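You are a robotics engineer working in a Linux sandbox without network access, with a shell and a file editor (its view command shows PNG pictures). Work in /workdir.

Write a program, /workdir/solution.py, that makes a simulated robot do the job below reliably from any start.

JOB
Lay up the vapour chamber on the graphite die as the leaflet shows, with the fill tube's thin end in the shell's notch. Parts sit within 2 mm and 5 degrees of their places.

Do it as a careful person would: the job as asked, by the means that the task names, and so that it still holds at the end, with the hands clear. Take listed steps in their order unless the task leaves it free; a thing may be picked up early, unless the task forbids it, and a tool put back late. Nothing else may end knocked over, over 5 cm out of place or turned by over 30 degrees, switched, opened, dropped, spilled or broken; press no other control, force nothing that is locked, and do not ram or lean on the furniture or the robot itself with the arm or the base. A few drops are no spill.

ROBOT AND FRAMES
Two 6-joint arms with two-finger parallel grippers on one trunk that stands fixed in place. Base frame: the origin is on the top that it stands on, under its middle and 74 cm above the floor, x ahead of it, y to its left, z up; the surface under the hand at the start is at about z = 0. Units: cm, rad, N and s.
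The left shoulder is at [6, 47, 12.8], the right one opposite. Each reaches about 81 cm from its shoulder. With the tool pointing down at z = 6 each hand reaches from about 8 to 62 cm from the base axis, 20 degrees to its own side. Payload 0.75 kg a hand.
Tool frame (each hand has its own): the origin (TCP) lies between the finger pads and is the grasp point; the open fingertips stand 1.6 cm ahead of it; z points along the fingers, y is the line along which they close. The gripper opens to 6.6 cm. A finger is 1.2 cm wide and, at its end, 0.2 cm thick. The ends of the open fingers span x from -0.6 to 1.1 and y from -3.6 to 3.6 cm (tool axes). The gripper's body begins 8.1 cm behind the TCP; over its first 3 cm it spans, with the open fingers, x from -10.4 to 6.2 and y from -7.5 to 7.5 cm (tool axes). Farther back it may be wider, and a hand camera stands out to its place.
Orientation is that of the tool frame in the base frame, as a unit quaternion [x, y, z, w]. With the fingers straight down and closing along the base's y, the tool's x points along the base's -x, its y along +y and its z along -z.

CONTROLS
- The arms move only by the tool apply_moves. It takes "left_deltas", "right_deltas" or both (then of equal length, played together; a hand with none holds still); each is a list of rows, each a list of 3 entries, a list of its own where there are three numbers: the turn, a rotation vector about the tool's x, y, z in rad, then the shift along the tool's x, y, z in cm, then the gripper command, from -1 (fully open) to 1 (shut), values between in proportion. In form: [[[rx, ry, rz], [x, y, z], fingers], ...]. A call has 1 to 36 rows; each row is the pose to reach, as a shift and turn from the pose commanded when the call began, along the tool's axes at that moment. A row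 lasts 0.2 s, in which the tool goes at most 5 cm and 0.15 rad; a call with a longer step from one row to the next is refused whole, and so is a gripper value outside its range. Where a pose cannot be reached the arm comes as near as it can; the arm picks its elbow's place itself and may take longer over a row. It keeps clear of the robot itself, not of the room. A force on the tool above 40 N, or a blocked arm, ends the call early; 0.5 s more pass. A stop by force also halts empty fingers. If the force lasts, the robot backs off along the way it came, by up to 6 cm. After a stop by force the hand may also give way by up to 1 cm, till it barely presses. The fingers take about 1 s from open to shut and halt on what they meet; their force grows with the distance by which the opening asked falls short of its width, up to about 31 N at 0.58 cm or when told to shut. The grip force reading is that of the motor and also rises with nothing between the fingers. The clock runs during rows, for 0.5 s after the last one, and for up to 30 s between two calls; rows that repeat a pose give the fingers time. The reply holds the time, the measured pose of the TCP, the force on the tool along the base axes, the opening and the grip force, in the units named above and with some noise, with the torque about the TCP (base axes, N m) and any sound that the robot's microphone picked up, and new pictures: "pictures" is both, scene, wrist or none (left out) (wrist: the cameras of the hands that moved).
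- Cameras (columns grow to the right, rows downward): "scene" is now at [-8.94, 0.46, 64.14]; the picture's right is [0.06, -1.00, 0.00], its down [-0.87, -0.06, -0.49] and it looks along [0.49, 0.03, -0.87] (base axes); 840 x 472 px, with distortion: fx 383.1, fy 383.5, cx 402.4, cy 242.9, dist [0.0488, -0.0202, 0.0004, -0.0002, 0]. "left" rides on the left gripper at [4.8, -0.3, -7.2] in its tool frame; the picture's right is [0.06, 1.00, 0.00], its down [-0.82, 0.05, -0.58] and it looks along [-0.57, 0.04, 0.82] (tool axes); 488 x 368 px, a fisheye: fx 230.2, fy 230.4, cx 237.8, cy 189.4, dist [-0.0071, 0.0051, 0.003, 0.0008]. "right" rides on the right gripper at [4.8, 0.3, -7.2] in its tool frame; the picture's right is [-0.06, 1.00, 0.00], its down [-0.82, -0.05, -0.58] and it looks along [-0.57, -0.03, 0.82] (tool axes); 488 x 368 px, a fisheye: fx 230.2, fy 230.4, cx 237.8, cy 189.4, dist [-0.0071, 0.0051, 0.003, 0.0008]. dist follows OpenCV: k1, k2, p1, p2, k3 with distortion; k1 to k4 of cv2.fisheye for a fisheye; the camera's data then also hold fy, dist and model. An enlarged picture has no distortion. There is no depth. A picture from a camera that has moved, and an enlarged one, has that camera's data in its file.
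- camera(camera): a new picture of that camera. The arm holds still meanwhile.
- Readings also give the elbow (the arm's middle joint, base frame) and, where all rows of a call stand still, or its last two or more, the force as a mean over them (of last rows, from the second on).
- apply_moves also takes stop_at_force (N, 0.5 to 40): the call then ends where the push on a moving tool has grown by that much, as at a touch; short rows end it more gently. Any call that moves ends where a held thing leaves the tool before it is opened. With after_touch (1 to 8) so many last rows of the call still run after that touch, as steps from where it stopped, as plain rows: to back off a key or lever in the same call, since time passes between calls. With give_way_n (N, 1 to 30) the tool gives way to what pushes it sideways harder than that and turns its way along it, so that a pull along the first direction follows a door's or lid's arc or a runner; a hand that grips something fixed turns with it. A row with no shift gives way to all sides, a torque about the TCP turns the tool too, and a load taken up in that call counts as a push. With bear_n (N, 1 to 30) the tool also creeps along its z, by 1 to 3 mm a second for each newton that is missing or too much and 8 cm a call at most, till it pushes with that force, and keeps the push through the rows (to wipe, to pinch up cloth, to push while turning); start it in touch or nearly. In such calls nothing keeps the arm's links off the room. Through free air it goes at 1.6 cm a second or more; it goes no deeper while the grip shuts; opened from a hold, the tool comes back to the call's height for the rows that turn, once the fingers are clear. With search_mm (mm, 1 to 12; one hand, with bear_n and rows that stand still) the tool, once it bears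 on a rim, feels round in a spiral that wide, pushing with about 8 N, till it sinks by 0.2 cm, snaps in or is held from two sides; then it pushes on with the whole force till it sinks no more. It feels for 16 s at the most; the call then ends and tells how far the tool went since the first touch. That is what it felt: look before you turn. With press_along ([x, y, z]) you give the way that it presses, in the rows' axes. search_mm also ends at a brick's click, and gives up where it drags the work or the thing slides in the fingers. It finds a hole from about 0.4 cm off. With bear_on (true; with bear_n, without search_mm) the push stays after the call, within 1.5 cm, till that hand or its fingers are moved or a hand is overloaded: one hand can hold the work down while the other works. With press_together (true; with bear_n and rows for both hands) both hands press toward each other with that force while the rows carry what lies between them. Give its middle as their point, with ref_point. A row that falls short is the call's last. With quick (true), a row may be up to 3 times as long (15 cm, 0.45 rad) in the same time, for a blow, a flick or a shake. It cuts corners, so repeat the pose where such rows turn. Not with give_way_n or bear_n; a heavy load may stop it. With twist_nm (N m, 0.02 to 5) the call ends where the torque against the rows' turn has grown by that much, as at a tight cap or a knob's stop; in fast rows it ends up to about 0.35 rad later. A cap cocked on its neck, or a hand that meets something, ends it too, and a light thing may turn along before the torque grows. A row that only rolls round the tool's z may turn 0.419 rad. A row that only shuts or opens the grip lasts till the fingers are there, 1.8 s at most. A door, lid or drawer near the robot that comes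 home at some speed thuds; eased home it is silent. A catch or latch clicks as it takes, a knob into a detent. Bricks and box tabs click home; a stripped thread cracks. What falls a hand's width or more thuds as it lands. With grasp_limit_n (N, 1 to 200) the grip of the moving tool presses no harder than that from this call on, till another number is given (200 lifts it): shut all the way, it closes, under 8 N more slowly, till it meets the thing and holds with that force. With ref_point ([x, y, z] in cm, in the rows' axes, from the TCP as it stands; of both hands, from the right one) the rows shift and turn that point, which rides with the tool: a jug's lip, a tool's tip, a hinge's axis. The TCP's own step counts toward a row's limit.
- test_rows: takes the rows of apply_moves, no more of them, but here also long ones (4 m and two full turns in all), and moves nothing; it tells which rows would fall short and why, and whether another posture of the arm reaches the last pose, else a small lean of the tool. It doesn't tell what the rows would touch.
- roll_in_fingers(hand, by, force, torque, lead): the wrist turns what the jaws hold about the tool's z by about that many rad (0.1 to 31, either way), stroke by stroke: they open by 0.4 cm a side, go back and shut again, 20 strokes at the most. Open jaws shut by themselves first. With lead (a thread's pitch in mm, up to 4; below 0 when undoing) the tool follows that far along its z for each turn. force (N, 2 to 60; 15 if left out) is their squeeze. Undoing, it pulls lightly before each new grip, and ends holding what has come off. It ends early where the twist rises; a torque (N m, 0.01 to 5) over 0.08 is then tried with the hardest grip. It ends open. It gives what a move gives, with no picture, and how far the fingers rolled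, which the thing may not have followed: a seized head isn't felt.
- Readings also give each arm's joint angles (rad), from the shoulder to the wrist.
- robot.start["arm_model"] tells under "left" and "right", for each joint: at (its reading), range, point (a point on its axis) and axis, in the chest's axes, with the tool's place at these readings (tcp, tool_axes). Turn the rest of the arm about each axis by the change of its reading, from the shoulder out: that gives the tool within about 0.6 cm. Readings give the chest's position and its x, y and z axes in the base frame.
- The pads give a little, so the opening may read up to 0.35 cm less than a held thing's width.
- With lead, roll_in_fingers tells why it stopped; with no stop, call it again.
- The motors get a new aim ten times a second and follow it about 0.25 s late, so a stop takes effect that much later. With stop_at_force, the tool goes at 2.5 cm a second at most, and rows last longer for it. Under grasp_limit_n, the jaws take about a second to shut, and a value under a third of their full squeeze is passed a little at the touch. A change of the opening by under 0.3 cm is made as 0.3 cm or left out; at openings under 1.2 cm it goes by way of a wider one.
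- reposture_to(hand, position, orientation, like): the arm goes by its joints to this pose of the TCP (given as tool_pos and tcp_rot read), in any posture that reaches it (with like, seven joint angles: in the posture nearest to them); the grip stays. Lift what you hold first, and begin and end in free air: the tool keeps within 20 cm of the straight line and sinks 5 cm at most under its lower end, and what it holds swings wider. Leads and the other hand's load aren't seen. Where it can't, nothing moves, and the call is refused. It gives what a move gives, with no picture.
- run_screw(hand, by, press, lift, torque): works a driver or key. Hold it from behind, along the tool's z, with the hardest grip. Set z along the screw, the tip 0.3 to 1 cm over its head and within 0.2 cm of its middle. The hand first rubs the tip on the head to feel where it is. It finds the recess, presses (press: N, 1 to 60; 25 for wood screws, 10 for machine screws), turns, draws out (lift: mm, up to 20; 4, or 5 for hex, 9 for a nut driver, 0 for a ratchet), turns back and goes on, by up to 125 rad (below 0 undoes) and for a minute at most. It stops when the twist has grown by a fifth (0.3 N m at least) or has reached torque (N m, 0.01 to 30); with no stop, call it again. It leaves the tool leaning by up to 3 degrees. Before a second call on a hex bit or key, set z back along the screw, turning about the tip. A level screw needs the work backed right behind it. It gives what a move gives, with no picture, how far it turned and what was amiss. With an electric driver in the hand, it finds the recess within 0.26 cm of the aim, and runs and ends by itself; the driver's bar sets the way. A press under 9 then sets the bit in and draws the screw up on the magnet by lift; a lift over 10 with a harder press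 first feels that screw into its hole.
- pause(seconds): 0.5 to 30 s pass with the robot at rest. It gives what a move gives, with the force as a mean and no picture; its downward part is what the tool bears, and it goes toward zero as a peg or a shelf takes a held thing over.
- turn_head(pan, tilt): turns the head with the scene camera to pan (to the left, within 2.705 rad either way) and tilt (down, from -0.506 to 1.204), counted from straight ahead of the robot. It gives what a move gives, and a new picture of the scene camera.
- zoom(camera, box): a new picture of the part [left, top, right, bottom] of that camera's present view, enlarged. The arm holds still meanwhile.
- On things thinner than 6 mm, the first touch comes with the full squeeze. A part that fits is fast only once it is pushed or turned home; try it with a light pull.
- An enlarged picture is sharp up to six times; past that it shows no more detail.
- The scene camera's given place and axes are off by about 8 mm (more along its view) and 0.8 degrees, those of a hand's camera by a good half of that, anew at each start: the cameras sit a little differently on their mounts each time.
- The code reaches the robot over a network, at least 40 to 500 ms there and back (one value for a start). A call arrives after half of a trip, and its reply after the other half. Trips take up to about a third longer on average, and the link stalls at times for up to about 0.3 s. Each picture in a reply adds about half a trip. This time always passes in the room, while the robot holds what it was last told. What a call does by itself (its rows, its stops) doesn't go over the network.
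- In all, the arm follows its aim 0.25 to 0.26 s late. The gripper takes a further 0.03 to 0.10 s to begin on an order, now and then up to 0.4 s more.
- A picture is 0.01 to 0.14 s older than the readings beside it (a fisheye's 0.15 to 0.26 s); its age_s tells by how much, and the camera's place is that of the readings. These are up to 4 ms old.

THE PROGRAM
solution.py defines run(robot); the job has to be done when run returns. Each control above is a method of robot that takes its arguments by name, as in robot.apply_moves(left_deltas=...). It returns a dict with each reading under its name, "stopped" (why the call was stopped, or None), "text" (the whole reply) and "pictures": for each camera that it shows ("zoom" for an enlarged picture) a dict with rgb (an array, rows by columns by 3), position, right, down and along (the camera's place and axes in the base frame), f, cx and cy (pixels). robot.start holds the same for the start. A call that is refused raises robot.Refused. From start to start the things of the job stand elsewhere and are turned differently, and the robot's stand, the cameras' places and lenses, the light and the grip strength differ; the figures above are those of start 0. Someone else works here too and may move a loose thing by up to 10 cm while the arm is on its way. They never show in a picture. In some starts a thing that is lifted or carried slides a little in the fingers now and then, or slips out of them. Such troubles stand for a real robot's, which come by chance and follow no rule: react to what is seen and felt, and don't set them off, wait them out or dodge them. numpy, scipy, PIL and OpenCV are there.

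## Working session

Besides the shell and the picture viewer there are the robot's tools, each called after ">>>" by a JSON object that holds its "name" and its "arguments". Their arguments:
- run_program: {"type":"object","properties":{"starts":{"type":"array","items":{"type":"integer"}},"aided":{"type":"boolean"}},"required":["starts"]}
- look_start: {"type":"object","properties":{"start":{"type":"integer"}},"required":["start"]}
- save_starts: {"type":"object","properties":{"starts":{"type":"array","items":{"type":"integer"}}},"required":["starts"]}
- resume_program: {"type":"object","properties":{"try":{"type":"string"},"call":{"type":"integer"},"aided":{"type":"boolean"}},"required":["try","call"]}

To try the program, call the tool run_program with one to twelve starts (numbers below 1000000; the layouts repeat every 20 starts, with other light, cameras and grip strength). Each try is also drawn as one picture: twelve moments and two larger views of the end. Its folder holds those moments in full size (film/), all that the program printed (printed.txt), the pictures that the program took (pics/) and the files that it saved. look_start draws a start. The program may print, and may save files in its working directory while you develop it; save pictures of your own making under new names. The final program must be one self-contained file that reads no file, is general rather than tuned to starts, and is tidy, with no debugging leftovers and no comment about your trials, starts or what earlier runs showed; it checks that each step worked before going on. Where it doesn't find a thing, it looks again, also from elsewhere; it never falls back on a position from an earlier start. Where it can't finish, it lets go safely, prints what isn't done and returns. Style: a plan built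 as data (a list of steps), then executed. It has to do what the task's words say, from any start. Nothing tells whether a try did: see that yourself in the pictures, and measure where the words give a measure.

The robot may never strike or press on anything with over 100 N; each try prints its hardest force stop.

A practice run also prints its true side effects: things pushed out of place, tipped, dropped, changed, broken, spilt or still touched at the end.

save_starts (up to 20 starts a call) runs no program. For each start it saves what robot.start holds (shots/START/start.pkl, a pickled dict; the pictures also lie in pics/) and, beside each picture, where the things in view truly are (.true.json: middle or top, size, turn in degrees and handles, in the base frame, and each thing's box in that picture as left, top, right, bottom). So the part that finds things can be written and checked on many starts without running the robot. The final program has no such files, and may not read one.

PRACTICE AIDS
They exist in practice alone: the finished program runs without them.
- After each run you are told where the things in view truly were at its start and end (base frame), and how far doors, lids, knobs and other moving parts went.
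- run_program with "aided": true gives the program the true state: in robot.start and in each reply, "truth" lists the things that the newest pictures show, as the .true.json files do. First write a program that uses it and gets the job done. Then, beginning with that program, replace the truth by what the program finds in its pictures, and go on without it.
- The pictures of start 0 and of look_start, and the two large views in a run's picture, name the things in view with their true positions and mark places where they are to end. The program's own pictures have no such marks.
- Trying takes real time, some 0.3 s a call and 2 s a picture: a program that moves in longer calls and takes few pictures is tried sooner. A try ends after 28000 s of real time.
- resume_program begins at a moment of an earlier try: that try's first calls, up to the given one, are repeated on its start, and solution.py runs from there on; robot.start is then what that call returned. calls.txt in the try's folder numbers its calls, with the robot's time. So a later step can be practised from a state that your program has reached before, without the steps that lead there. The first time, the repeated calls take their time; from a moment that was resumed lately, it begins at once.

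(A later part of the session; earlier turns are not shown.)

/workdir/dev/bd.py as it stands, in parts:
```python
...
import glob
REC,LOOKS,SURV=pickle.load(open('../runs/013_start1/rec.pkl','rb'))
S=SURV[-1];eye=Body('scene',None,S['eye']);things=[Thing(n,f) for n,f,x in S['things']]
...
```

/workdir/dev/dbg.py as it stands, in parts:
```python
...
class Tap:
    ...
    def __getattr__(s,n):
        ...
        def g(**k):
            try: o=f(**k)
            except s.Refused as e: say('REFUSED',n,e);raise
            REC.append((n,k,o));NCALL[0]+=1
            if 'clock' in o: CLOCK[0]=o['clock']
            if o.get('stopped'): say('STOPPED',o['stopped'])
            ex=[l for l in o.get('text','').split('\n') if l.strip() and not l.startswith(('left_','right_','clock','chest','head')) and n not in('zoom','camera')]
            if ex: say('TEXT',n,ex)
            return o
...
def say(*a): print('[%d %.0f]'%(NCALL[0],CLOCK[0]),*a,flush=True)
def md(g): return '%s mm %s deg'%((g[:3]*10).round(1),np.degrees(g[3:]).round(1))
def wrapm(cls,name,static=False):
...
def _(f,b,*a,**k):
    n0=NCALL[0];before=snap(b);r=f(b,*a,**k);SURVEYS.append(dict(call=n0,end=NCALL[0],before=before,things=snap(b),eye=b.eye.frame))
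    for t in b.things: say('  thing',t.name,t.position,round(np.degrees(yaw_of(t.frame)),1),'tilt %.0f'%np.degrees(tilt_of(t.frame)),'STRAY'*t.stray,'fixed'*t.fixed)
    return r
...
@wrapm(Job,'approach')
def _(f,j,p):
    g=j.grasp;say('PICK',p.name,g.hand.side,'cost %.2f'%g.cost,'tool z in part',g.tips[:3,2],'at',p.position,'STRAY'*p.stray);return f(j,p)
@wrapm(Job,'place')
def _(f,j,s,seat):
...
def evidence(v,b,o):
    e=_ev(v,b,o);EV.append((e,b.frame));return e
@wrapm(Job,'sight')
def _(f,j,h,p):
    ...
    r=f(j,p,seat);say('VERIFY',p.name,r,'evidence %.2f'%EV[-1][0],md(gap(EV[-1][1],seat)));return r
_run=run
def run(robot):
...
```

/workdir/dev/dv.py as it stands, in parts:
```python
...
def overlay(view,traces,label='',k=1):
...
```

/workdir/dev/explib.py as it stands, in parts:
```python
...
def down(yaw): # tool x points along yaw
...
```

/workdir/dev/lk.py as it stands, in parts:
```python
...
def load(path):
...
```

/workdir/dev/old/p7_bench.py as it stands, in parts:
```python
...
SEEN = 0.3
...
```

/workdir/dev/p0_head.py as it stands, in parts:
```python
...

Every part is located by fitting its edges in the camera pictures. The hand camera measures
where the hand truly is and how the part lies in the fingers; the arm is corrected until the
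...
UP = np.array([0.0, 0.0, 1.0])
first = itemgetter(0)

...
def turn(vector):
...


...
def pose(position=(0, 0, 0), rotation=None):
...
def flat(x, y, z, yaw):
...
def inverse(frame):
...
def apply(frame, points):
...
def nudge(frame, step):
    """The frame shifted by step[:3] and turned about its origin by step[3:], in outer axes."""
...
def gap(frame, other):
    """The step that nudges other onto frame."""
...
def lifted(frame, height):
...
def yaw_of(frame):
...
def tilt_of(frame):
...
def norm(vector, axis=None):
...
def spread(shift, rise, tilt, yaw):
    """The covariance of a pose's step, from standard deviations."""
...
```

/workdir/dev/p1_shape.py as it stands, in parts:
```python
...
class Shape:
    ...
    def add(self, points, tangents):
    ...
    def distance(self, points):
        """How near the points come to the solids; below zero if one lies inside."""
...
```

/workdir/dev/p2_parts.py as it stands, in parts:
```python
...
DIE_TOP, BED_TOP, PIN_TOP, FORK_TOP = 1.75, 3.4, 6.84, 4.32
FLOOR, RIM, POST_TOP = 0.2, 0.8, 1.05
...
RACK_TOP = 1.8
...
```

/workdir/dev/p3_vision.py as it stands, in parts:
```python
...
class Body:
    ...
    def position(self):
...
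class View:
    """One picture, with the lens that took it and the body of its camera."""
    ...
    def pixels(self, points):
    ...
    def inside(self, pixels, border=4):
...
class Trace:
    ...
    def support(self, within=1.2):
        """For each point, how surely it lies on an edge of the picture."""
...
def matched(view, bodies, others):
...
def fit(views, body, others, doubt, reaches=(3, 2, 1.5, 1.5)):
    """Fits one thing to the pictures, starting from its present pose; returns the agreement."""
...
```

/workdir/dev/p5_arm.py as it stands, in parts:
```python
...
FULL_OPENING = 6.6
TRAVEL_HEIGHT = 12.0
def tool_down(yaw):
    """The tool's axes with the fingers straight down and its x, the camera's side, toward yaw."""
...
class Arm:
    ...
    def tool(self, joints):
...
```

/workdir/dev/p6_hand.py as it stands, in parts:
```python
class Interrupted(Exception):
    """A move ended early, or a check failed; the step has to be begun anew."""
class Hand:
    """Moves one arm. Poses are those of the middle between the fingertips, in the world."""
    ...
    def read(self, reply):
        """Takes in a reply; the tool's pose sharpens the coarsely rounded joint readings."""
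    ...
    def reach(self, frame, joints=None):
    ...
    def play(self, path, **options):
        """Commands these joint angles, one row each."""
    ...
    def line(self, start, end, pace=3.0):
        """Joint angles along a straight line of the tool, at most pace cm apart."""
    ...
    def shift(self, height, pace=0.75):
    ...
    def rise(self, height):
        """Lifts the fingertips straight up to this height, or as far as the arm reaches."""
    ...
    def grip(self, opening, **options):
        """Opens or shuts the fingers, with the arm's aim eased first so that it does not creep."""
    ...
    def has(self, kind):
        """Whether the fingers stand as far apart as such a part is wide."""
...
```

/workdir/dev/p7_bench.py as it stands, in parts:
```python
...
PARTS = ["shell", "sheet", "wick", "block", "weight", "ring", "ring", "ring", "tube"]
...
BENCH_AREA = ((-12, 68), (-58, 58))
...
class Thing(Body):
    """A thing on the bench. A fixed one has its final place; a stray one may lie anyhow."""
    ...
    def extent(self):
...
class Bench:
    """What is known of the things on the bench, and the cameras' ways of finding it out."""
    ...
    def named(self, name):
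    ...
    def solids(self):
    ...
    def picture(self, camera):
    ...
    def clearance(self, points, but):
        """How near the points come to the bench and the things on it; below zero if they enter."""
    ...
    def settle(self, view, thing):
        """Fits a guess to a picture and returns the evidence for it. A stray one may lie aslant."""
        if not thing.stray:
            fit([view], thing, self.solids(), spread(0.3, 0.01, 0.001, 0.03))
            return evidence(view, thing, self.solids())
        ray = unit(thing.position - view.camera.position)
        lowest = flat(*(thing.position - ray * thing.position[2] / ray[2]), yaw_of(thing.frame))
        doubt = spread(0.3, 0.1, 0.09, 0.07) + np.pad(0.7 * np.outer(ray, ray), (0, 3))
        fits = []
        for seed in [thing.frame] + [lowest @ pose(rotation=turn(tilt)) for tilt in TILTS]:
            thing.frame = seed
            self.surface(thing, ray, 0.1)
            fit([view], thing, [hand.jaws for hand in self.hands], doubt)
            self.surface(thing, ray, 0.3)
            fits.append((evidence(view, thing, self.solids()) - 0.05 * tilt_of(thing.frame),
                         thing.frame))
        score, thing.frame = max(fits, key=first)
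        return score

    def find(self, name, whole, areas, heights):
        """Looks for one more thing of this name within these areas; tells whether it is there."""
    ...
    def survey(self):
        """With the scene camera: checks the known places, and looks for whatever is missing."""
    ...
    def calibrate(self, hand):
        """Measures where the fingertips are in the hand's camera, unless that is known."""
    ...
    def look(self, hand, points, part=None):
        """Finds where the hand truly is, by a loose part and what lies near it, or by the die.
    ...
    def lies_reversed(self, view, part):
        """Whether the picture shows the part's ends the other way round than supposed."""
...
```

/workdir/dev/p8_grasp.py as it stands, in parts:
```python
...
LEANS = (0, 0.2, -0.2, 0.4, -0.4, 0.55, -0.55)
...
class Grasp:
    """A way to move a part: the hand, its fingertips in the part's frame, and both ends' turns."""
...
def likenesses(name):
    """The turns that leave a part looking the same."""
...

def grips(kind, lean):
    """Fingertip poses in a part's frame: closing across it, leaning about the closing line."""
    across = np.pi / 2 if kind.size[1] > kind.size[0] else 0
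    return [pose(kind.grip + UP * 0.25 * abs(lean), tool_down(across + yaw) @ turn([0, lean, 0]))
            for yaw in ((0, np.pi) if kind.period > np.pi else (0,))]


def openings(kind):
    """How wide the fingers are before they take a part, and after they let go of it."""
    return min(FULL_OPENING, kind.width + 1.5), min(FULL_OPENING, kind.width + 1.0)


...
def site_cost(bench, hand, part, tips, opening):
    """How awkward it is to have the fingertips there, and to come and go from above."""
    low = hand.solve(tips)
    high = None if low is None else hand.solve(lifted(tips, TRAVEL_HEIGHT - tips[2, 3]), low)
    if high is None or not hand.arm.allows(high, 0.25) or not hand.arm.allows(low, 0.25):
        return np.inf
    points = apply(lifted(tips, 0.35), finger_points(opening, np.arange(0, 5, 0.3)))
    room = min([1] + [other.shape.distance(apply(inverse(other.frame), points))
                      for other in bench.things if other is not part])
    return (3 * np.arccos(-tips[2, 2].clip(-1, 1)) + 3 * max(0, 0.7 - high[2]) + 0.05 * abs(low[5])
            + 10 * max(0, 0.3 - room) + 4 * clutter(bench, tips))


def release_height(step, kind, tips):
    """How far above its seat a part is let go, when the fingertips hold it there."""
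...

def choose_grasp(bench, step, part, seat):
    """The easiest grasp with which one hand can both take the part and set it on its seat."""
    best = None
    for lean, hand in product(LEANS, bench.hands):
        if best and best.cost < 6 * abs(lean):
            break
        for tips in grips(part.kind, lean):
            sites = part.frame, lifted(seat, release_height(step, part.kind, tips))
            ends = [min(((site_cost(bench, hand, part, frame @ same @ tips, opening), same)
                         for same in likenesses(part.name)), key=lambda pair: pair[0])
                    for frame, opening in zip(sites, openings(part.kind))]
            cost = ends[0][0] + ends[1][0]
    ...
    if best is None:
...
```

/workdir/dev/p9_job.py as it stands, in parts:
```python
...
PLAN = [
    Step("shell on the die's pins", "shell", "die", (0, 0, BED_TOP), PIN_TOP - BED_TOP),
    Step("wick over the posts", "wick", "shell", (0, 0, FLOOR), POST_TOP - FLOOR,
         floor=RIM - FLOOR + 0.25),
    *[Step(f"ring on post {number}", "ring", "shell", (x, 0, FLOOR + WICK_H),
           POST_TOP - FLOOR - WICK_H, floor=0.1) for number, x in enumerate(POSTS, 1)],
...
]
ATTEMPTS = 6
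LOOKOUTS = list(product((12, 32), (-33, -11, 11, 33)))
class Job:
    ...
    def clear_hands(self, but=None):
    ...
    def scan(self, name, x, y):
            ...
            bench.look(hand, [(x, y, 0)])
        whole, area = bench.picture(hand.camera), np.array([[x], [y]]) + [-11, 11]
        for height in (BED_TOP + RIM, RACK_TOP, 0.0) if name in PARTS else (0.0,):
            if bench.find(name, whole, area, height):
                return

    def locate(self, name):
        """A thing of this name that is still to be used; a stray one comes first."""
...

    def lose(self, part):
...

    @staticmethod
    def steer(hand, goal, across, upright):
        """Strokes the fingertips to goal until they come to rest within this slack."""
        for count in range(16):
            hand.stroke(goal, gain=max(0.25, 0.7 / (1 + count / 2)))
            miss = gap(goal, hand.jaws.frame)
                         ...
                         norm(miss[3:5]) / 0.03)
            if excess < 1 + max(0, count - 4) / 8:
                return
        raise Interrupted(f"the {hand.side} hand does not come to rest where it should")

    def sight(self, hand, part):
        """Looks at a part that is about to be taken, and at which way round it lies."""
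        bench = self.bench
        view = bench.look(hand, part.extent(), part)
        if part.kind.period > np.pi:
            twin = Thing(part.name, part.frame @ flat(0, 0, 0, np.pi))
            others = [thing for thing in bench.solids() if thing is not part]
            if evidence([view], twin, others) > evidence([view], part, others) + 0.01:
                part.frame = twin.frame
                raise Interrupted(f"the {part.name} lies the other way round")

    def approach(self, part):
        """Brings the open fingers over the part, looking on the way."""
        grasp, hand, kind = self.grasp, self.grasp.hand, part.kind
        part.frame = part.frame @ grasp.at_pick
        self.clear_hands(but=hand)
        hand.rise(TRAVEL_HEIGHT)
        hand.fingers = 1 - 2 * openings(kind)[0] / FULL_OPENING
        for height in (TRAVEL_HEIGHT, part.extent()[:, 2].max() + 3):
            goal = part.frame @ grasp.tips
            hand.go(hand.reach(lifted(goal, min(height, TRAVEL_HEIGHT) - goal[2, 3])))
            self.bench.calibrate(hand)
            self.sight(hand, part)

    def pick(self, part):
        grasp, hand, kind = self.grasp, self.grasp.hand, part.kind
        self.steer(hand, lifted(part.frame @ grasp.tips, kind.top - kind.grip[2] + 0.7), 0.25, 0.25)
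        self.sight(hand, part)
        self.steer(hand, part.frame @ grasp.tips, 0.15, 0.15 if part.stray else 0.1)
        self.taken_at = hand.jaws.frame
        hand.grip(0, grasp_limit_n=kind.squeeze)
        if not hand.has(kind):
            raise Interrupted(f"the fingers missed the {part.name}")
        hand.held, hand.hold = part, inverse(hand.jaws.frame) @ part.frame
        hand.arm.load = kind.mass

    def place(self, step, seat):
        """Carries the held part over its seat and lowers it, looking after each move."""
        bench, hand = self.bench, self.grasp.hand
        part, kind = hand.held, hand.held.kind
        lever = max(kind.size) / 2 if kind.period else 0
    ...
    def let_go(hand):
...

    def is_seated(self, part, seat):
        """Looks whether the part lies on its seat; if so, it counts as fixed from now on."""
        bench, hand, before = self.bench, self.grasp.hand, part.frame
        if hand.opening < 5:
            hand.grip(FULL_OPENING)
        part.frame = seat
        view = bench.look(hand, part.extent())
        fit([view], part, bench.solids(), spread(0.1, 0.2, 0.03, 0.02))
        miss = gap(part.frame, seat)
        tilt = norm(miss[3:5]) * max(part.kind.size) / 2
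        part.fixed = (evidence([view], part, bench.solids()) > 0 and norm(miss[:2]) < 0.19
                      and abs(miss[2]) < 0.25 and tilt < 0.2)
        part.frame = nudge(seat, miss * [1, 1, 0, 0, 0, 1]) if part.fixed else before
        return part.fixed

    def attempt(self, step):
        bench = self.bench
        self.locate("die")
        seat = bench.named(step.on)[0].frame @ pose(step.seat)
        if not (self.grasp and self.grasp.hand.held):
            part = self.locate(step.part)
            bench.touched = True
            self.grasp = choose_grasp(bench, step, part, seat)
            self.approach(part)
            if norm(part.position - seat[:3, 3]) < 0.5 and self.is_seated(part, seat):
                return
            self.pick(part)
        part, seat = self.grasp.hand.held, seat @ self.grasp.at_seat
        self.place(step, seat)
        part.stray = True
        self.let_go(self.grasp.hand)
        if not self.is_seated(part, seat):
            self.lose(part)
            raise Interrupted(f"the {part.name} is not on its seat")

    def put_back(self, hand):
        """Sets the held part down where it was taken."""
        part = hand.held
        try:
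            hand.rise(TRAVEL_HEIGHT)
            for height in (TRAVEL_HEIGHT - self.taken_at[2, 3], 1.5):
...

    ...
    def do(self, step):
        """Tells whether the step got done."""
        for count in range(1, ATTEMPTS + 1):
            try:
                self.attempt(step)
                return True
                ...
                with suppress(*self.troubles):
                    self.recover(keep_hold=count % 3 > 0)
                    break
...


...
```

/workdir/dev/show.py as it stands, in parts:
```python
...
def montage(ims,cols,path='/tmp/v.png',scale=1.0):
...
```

```bash
cd /workdir/dev; python - <<'E'
def sub(f,a,b,n=1):
    s=open(f).read();assert s.count(a)>=1,(f,a);assert n==0 or s.count(a)==n,(f,a,s.count(a));open(f,'w').write(s.replace(a,b))
sub('p0_head.py','first = itemgetter(0)','BY_SCORE = itemgetter(0)')
sub('p7_bench.py','key=first','key=BY_SCORE',0)
# grasp
s=open('p8_grasp.py').read()
i=s.index('def grips(');j=s.index('def openings(')
s=s[:i]+'''def grips(part, lean):
    """Fingertip poses in a part's frame: closing across it, leaning about the closing line."""
    kind = part.kind
    across = np.pi / 2 if kind.size[1] > kind.size[0] else 0
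    slides = (0, -0.12, 0.12) if part.stray and kind.period else (0,)
    return [flat(*(kind.grip + UP * 0.25 * abs(lean)), across + yaw)
            @ pose((slide * max(kind.size), 0, 0), tool_down(0) @ turn([0, lean, 0]))
            for slide in slides for yaw in ((0, np.pi) if kind.period > np.pi else (0,))]


'''+s[j:]
s=s.replace('''def openings(kind):
    """How wide the fingers are before they take a part, and after they let go of it."""
    return min(FULL_OPENING, kind.width + 1.5), min(FULL_OPENING, kind.width + 1.0)
''','''def openings(part):
    """How wide the fingers are before they take a part, and after they let go of it."""
    return np.minimum(FULL_OPENING, part.kind.width + np.array([1.0 if part.stray else 1.5, 1.0]))
''')
s=s.replace('''    room = min([1] + [other.shape.distance(apply(inverse(other.frame), points))
                      for other in bench.things if other is not part])
''','''    room = bench.clearance(points, part)
''')
i=s.index('def choose_grasp(')
s=s[:i]+'''def choose_grasp(bench, step, part, seat, failures):
    """The easiest grasp with which one hand can both take the part and set it on its seat.

    After failures the costs are scattered, so that another grasp gets its turn.
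    """
    best, scatter = None, partial(np.random.default_rng(failures).uniform, 0, 0.3 * failures)
    for lean, hand in product(LEANS, bench.hands):
        if best and best.cost < 6 * abs(lean):
            break
        for tips in grips(part, lean):
            sites = part.frame, lifted(seat, release_height(step, part.kind, tips))
            ends = [min(((site_cost(bench, hand, part, frame @ same @ tips, opening) + scatter(), same)
                         for same in likenesses(part.name)), key=BY_SCORE)
                    for frame, opening in zip(sites, openings(part))]
            cost = ends[0][0] + ends[1][0] + 0.6 * norm(tips[:2, 3] - part.kind.grip[:2])
            if cost < (best.cost if best else np.inf):
                best = Grasp(cost, hand, tips, ends[0][1], ends[1][1])
    if best is None:
        raise Interrupted(f"no hand reaches both the {part.name} and its place")
    return best
'''
open('p8_grasp.py','w').write(s)
# job
s=open('p9_job.py').read()
s=s.replace('''        whole, area = bench.picture(hand.camera), np.array([[x], [y]]) + [-11, 11]
        for height in (BED_TOP + RIM, RACK_TOP, 0.0) if name in PARTS else (0.0,):
            if bench.find(name, whole, area, height):
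                return
''','''        bench.find(name, bench.picture(hand.camera), [np.array([[x], [y]]) + [-11, 11]],
                   (0.0, RACK_TOP, BED_TOP + RIM) if name in PARTS else (0.0,))
''')
s=s.replace('''            if excess < 1 + max(0, count - 4) / 8:
                return
''','''            if excess < 1 + max(0, count - 4) / 8:
                return
            blocked = blocked + 1 if miss[2] < -0.45 else 0
            if blocked > 3:
                break
''').replace('''        for count in range(16):
            hand.stroke''','''        blocked = 0
        for count in range(16):
            hand.stroke''')
i=s.index('    def sight(');j=s.index('    @staticmethod\n    def let_go')
s=s[:i]+'''    def sight(self, hand, part):
        """Looks at a part that is about to be taken, and at which way round it lies."""
        view = self.bench.look(hand, part.extent(), part)
        if part.kind.period > np.pi and self.bench.lies_reversed(view, part):
            part.frame = part.frame @ flat(0, 0, 0, np.pi)
            raise Interrupted(f"the {part.name} lies the other way round")

    def approach(self, part, height):
        """Brings the open fingers to this height over the part, and looks at it."""
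        hand, goal = self.grasp.hand, part.frame @ self.grasp.tips
        hand.fingers = float(1 - 2 * openings(part)[0] / FULL_OPENING)
        hand.go(hand.reach(lifted(goal, height - goal[2, 3])))
        self.bench.calibrate(hand)
        self.sight(hand, part)

    def pick(self, part):
        grasp, hand, kind = self.grasp, self.grasp.hand, part.kind
        self.approach(part, min(part.extent()[:, 2].max() + 3, TRAVEL_HEIGHT))
        self.steer(hand, lifted(part.frame @ grasp.tips, kind.top - kind.grip[2] + 0.7), 0.25, 0.25)
        self.sight(hand, part)
        self.steer(hand, part.frame @ grasp.tips, 0.15, 0.15 if part.stray else 0.1)
        self.taken_at = hand.jaws.frame
        hand.grip(0, grasp_limit_n=kind.squeeze)
        if not hand.has(kind):
            raise Interrupted(f"the fingers missed the {part.name}")
        hand.held, hand.hold = part, inverse(hand.jaws.frame) @ part.frame
        hand.arm.load = kind.mass

    def watch(self, seat):
        """Looks at the held part; returns the step from its seat to where it is."""
        hand = self.grasp.hand
        corners = hand.held.shape.corners()
        self.bench.look(hand, np.vstack([apply(hand.held.frame, corners), apply(seat, corners)]))
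        return gap(hand.held.frame, seat)

    def over(self, seat, height):
        """Where the fingertips are when they hold the part this high over its seat."""
        return lifted(seat, height) @ inverse(self.grasp.hand.hold)

    def carry(self, step, seat):
        hand = self.grasp.hand
        top = max(thing.extent()[:, 2].max() for thing in self.bench.things if thing is not hand.held)
        goal = self.over(seat, top + 2.5 - seat[2, 3])
        hand.rise(goal[2, 3])
        hand.go(hand.reach(goal))
        self.watch(seat)
        hand.go(hand.reach(self.over(seat, step.entry + 1.8), hand.joints))
        self.steer(hand, self.over(seat, step.entry + 1.1), 0.2, 0.25)
        self.watch(seat)

    def lower(self, step, seat):
        """Lines the held part up and lowers it, looking after each move; tells if it is down."""
        hand, kind = self.grasp.hand, self.grasp.hand.held.kind
        lever, push = max(kind.size) / 2 if kind.period else 0, 0.0
        release = release_height(step, kind, inverse(hand.hold))
        hover = max(step.entry + 0.25, release)
        if hand.held.position[2] < seat[2, 3] + step.entry:
            hand.rise(self.over(seat, hover + 0.5)[2, 3])
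        self.steer(hand, self.over(seat, hover), 0.07, 0.12)
        miss = self.watch(seat)
        for _ in range(12):
            threaded, left = miss[2] < step.entry - 0.15, miss[2] - release
            aside = np.hypot(norm(miss[:2]), lever * miss[5])
            if aside > 0.25 if threaded else max(aside, 2 * norm(miss[3:5])) > 0.12:
                return False
            if left < 0.2 or (threaded and left < 0.2 + push):
                return True
            if push > 0.7:
                return False
            wanted, before = min(left + 0.05, 1.3 if threaded else 0.9), miss[2]
            hand.shift(-wanted - push, pace=0.6)
            miss = self.watch(seat)
            push = push + 0.25 if before - miss[2] < 0.4 * wanted else 0.0
        return False

'''+s[j:]
i=s.index('    def is_seated(');j=s.index('    def put_back(')
s=s[:i]+'''    def is_seated(self, part, seat):
        """Looks whether the part lies on its seat; if so, it counts as fixed from now on."""
        bench, hand, before = self.bench, self.grasp.hand, part.frame
        if hand.opening < 5:
            hand.grip(FULL_OPENING)
        part.frame = seat
        view, fits = bench.look(hand, part.extent()), []
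        for doubt in (spread(0.08, 0.002, 0.0005, 0.015), spread(0.1, 0.25, 0.04, 0.02)):
            part.frame = seat
            fit([view], part, bench.solids(), doubt)
            fits.append((evidence(view, part, bench.solids()), gap(part.frame, seat)))
        (level, miss), (free, slant) = fits
        lift = slant[2] + norm(slant[3:5]) * max(part.kind.size) / 2
        part.fixed = bool(level > 0.05 and norm(miss[:2]) < 0.19
                          and (lift < 0.25 or free < level + 0.08))
        part.frame = nudge(seat, miss) if part.fixed else before
        return part.fixed

    def attempt(self, step, failures):
        bench = self.bench
        self.locate("die")
        seat = bench.named(step.on)[0].frame @ pose(step.seat)
        if not (self.grasp and self.grasp.hand.held):
            part = self.locate(step.part)
            bench.touched = True
            for _ in range(2 if part.stray else 1):
                self.grasp = choose_grasp(bench, step, part, seat, failures)
                part.frame = part.frame @ self.grasp.at_pick
                self.clear_hands(but=self.grasp.hand)
                self.grasp.hand.rise(TRAVEL_HEIGHT)
                self.approach(part, TRAVEL_HEIGHT)
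            if norm(part.position - seat[:3, 3]) < 0.5 and self.is_seated(part, seat):
                return
            self.pick(part)
        part, seat = self.grasp.hand.held, seat @ self.grasp.at_seat
        self.carry(step, seat)
        if not any(self.lower(step, seat) for _ in range(6)):
            raise Interrupted(f"the {part.name} does not go down onto its seat")
        part.stray = True
        self.let_go(self.grasp.hand)
        if not self.is_seated(part, seat):
            self.lose(part)
            raise Interrupted(f"the {part.name} is not on its seat")

'''+s[j:]
s=s.replace('''        for count in range(1, ATTEMPTS + 1):
            try:
                self.attempt(step)''','''        for failures in range(ATTEMPTS):
            try:
                self.attempt(step, failures)''').replace('keep_hold=count % 3 > 0','keep_hold=failures % 3 < 2').replace('ATTEMPTS = 6','ATTEMPTS = 9')
open('p9_job.py','w').write(s)
# dbg
s=open('dbg.py').read()
s=s.replace("'STRAY'*t.stray,'fixed'*t.fixed","'STRAY'*bool(t.stray),'fixed'*bool(t.fixed)")
s=s.replace("not l.startswith(('left_','right_','clock','chest','head'))","not l.startswith(('left_','right_','clock','chest','head','stopped')) and 'joints allow' not in l")
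s=s.replace('''def _(f,j,p):
    g=j.grasp;say('PICK',p.name,g.hand.side,'cost %.2f'%g.cost,'tool z in part',g.tips[:3,2],'at',p.position,'STRAY'*p.stray);return f(j,p)
@wrapm(Job,'place')''','''def _(f,j,p,h):
    g=j.grasp
    if h==TRAVEL_HEIGHT: say('PICK',p.name,g.hand.side,'cost %.2f'%g.cost,'tips',g.tips[:3,3],g.tips[:3,2],'at',p.position,'tilt %.0f'%np.degrees(tilt_of(p.frame)),'STRAY'*bool(p.stray))
    return f(j,p,h)
@wrapm(Job,'lower')
def _(f,j,s,seat):
    r=f(j,s,seat);say('  lower',r);return r
@wrapm(Job,'carry')''')
i=s.index("@wrapm(Job,'sight')");j=s.index("_run=run")
s=s[:i]+'''@wrapm(Bench,'lies_reversed')
def _(f,b,v,p):
    m=[]
    for yaw in (0,np.pi):
        for t in matched(v,[Thing(p.name,p.frame@flat(0,0,0,yaw))],[x for x in b.solids() if x is not p]):
            m.append((t.support()-SEEN)[np.abs(np.abs(t.points[:,0])-p.kind.mark_x)<0.45].sum())
    say('      way round own, twin',np.array(m));return f(b,v,p)
@wrapm(Job,'is_seated')
def _(f,j,p,seat):
    r=f(j,p,seat);say('VERIFY',p.name,r,*['| %.2f %s'%(e[0],md(gap(e[1],seat))) for e in EV[-2:]]);return r
'''+s[j:]
open('dbg.py','w').write(s)
E
cat > drop.py <<'E'


# forced drops (practice only)
import zlib
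DROP=dict(done=set(),armed=None)
_go=Hand.go
def go(h,*stops,**k):
    if DROP['armed'] is not None and h.held and norm(h.arm.tool(stops[-1])[:2,3]-h.arm.tool(h.joints)[:2,3])>3:
        share=DROP['armed'];DROP['armed']=None
        path=h.line(h.joints,stops[-1]);_go(h,path[min(len(path)-1,int(share*len(path)))])
        say('FORCED DROP',h.held.name,'share %.2f'%share,h.held.position)
        h.fingers=float(max(-1,1-2*(h.opening+0.9)/FULL_OPENING));h.play([h.aim]*3);h.fingers=1.0;h.play([h.aim]*6)
        raise Interrupted('forced drop')
    return _go(h,*stops,**k)
Hand.go=go
@wrapm(Job,'carry')
def _(f,j,s,seat):
    if s.title not in DROP['done']:
        DROP['done'].add(s.title);r=np.random.default_rng(zlib.crc32((s.title+str(j.bench.stated[0,3])).encode()))
        if s.part in DROPS: DROP['armed']=r.uniform(0,1)
    return f(j,s,seat)
DROPS=('shell','wick','ring','tube','sheet','block','weight')
E
./build.sh dbg.py; export OMP_NUM_THREADS=1 OPENBLAS_NUM_THREADS=1; cat > ts.py <<'E'
from lk import *
import glob
# stray fit on recorded survey pictures
REC,LOOKS,SURV=pickle.load(open('../runs/013_start1/rec.pkl','rb'))
class R: start=REC[0][2]
b=Bench(R);S=SURV[-1];b.eye.frame=S['eye'];b.things=[Thing(n,f) for n,f,x in S['things'] if n!='sheet'];b.touched=True
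for t,(n,f,x) in zip(b.things,[z for z in S['things'] if z[0]!='sheet']): t.fixed=x
V=[View(list(REC[i][2]['pictures'].values())[0],b.eye) for i in range(311,318)]
b.close_up=lambda w,p,margin=6: max([v for v in V if v.inside(v.pixels(p),2).all()],key=lambda v:v.focal[0])
_s=b.settle
def st(v,t):
    t0=time.time();p=t.position;s=_s(v,t);print(p,'->',t.position,np.degrees(yaw_of(t.frame)),np.degrees(tilt_of(t.frame)),s,time.time()-t0);return s
b.settle=st
print(b.find('sheet',V[0],[BENCH_AREA],[1.8]))
tr=matched(V[5],b.things,b.things);montage([overlay(V[5],tr,'',2)],1)
E
python ts.py
```

```text
[33.2 17.   1.8] -> [32.521 16.664  2.709] 98.82755820348903 21.408355995912498 0.4469264769463647 4.455949306488037
[36.4  5.   1.8] -> [36.141  5.269  1.568] 90.87331887893642 1.315456645082216 0.006811444998314087 4.693156719207764
[36.2  7.6  1.8] -> [37.253  7.222  0.028] 91.52549544344397 1.0880184121925465 -0.0009494751807540376 4.552327632904053
True
```

View /tmp/v.png

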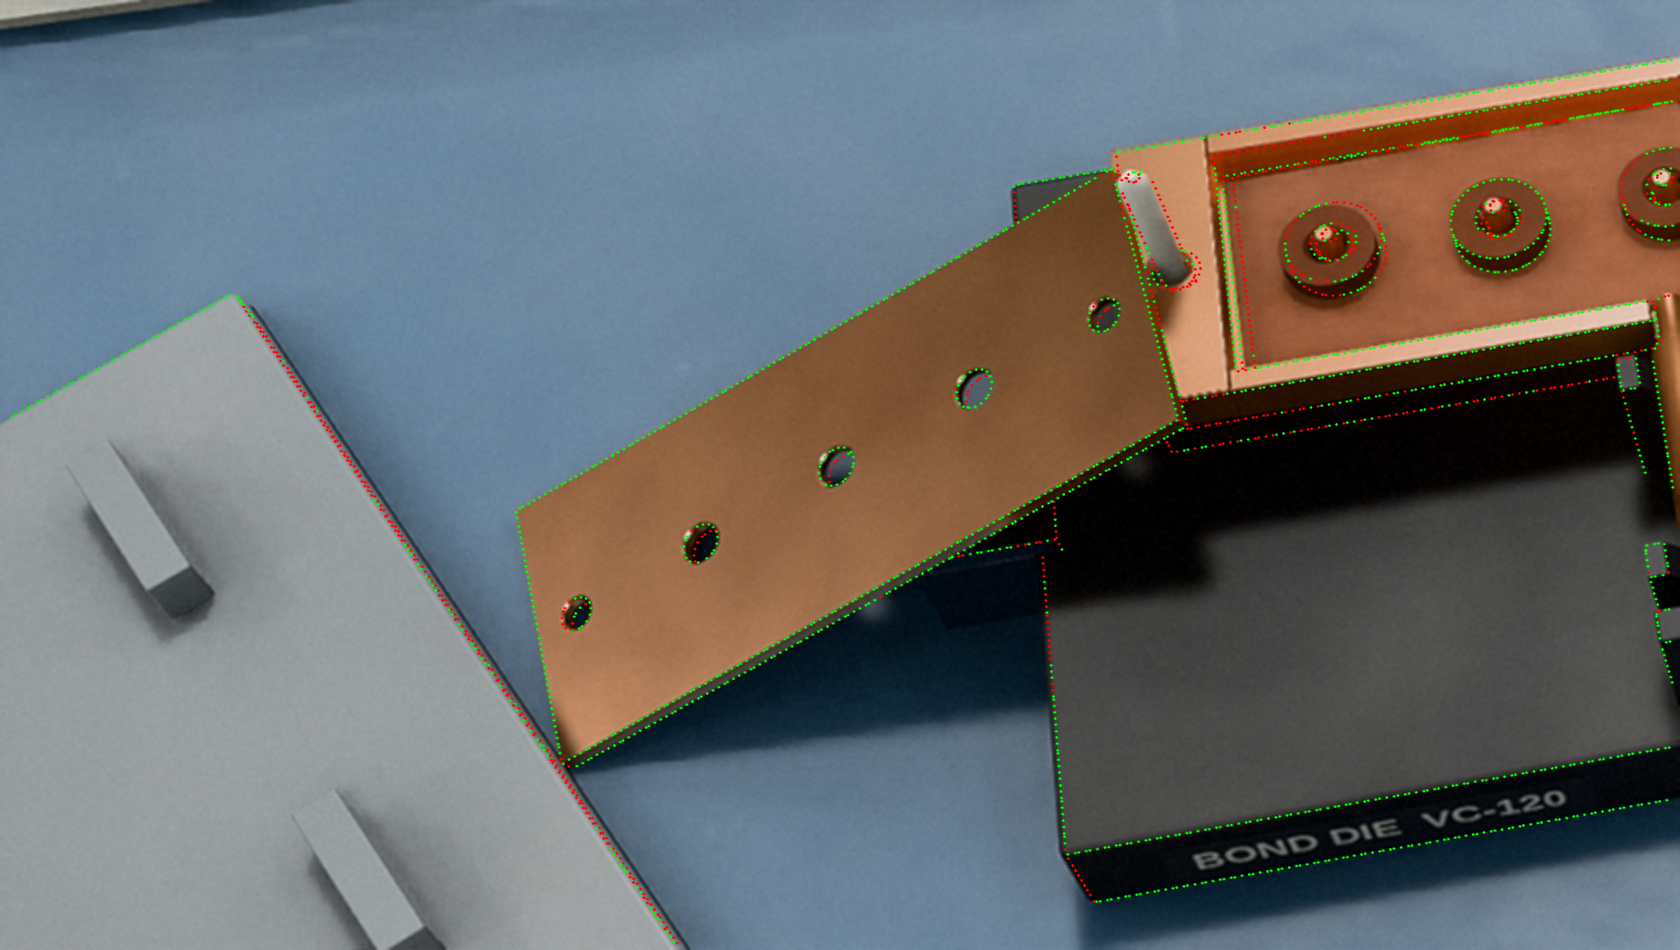

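```bash
cd /workdir/dev; export OMP_NUM_THREADS=1 OPENBLAS_NUM_THREADS=1; cat t2.py; cat > t5.py <<'E'
from dv import *
import glob
# first survey on recorded pictures + way-round / seat checks
for r in sys.argv[1:]:
    REC,LOOKS,SURV=pickle.load(open('../runs/%s/rec.pkl'%r,'rb'))
    class R: start=REC[0][2]
    b=Bench(R);S=SURV[0]
    V=[View(list(REC[i][2]['pictures'].values())[0],b.eye) for i in range(S['call']+1,S['end']+1)]
    def cu(w,p,margin=6):
        v=max([v for v in V if v.inside(v.pixels(p),2).all()] or V[:1],key=lambda v:v.focal[0])
        if v not in b.close_ups: b.close_ups.append(v)
        return v
    b.close_up=cu;b.picture=lambda c:V[0]
    _s=b.settle;sc=[]
    def st(v,t): s=_s(v,t);sc.append('%s %.2f'%(t.name[:4],s));return s
    b.settle=st
    b.survey();print(r,sc)
    for t in b.things: print('  ',t.name,t.position,round(np.degrees(yaw_of(t.frame))))
    pb=b.named('pegged board')[0];print(apply(inverse(pb.frame),[t.position for t in b.named('ring')]))
    b.touched=True
    for s in PLAN:
        p=[t for t in b.named(s.part) if not t.fixed][0];seat=b.named(s.on)[0].frame@pose(s.seat);t0=time.time()
        g=choose_grasp(b,s,p,seat,0);print('   ',s.part,g.hand.side,'%.2f'%g.cost,g.tips[:3,2],'%.1fs'%(time.time()-t0));p.frame=seat;p.fixed=True
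E
python t5.py 013_start1 013_start2
```

```text
from dv import *
L=pickle.load(open('lay.pkl','rb'))
class R: pass
for s in range(int(sys.argv[1]),int(sys.argv[2])):
    r=R();r.start=pickle.load(open(f'../shots/{s}/start.pkl','rb'));b=Bench(r);b.eye.frame=L[s]['eye'];b.colour=bench_colour(b.overview)
    b.things=[Thing('die',L[s]['die'])]+[Thing(n,f) for n,f in L[s]['things']];o=[];t0=time.time()
    for st in PLAN:
        n=st.part;p=[t for t in b.named(n) if not t.fixed][0];seat=b.named(st.on)[0].frame@pose(st.seat)
        try:
            g=choose_grasp(b,st,p,seat);A=p.frame@g.at_pick@g.tips;B=seat@g.at_seat@g.tips
            o.append('%s %s %.1f %d/%d'%(n[:4],g.hand.side[0],g.cost,np.degrees(np.arccos(-A[2,2].clip(-1,1))),np.degrees(np.arccos(-B[2,2].clip(-1,1)))))
        except Interrupted as e: o.append(n+' NONE')
        p.frame=seat;p.fixed=True
    print(s,' | '.join(o),'%.0fs'%(time.time()-t0),flush=True)
013_start1 ['die 0.13', 'die 0.34', 'ribb 0.37', 'pegg 0.23', 'pegg 0.17', 'shel -0.11', 'shel -0.10', 'shel 0.20', 'shel 0.22', 'shee 0.27', 'wick 0.34', 'wick 0.03', 'bloc 0.40', 'weig 0.17', 'ring 0.39', 'ring 0.38', 'ring 0.39', 'ring 0.39', 'ring 0.38', 'ring 0.38', 'tube 0.31', 'tube 0.45']
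   die [34.554  5.341  0.014] -89
   ribbed board [25.107 28.234  0.003] 118
   pegged board [18.433 -9.823  0.002] 115
   shell [17.656 24.344  1.809] -62
   sheet [32.792 32.203  1.802] 118
   wick [25.241 28.264  1.8  ] 118
   block [ 35.101 -16.948   0.002] 124
   weight [ 22.289 -32.364   0.001] 0
   ring [ 22.801 -12.838   1.8  ] 0
   ring [18.928 -4.6    1.8  ] 0
   ring [20.865 -8.718  1.8  ] 0
   tube [ 17.963 -12.643   2.2  ] -65
[[-4.589 -2.669  1.796]
 [ 4.514 -2.673  1.799]
 [-0.036 -2.672  1.797]]
    shell left 0.04 [ 0.  0. -1.] 0.1s
    wick left 0.05 [ 0.  0. -1.] 0.1s
    ring right 2.41 [-0.389  0.    -0.921] 3.1s
    ring left 0.02 [ 0.  0. -1.] 0.5s
    ring right 1.21 [-0.199  0.    -0.98 ] 1.8s
    tube right 0.13 [ 0.  0. -1.] 0.4s
    sheet left 0.07 [ 0.  0. -1.] 0.1s
    block right 1.64 [ 0.199  0.    -0.98 ] 0.2s
    weight right 1.47 [-0.199  0.    -0.98 ] 1.9s
013_start2 ['die 0.14', 'die 0.31', 'ribb 0.21', 'pegg 0.24', 'pegg 0.15', 'shel 0.24', 'shel 0.25', 'shel -0.09', 'shel -0.09', 'shee 0.38', 'wick 0.27', 'wick -0.01', 'wick 0.02', 'bloc 0.38', 'weig 0.30', 'ring 0.41', 'ring 0.38', 'ring 0.38', 'ring 0.38', 'ring 0.38', 'ring 0.38', 'tube 0.15', 'tube 0.37', 'tube -0.07', 'tube -0.09']
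   die [29.267  0.78   0.002] -89
   ribbed board [15.96  26.292 -0.003] 95
   pegged board [ 14.295 -21.663  -0.003] 74
   shell [ 7.908 25.564  1.806] -84
   sheet [24.839 27.155  1.8  ] 96
   wick [16.391 26.356  1.799] 96
   block [ 29.945 -34.05    0.001] 90
   weight [ 38.199 -11.67    0.001] 0
   ring [ 18.104 -17.95    1.8  ] 0
   ring [ 16.864 -22.339   1.8  ] 0
   ring [ 15.619 -26.73    1.8  ] 0
   tube [ 12.094 -23.391   2.2  ] -106
[[ 4.612 -2.65   1.805]
 [ 0.051 -2.655  1.805]
 [-4.512 -2.657  1.805]]
    shell left 0.03 [ 0.  0. -1.] 0.1s
    wick left 0.04 [ 0.  0. -1.] 0.1s
    ring right 0.33 [ 0.  0. -1.] 0.5s
    ring right 0.01 [ 0.  0. -1.] 0.5s
    ring right 0.01 [ 0.  0. -1.] 0.5s
    tube right 0.14 [ 0.  0. -1.] 0.3s
    sheet left 0.06 [ 0.  0. -1.] 0.1s
    block right 0.08 [ 0.  0. -1.] 0.1s
    weight right 0.38 [ 0.  0. -1.] 0.5s
```

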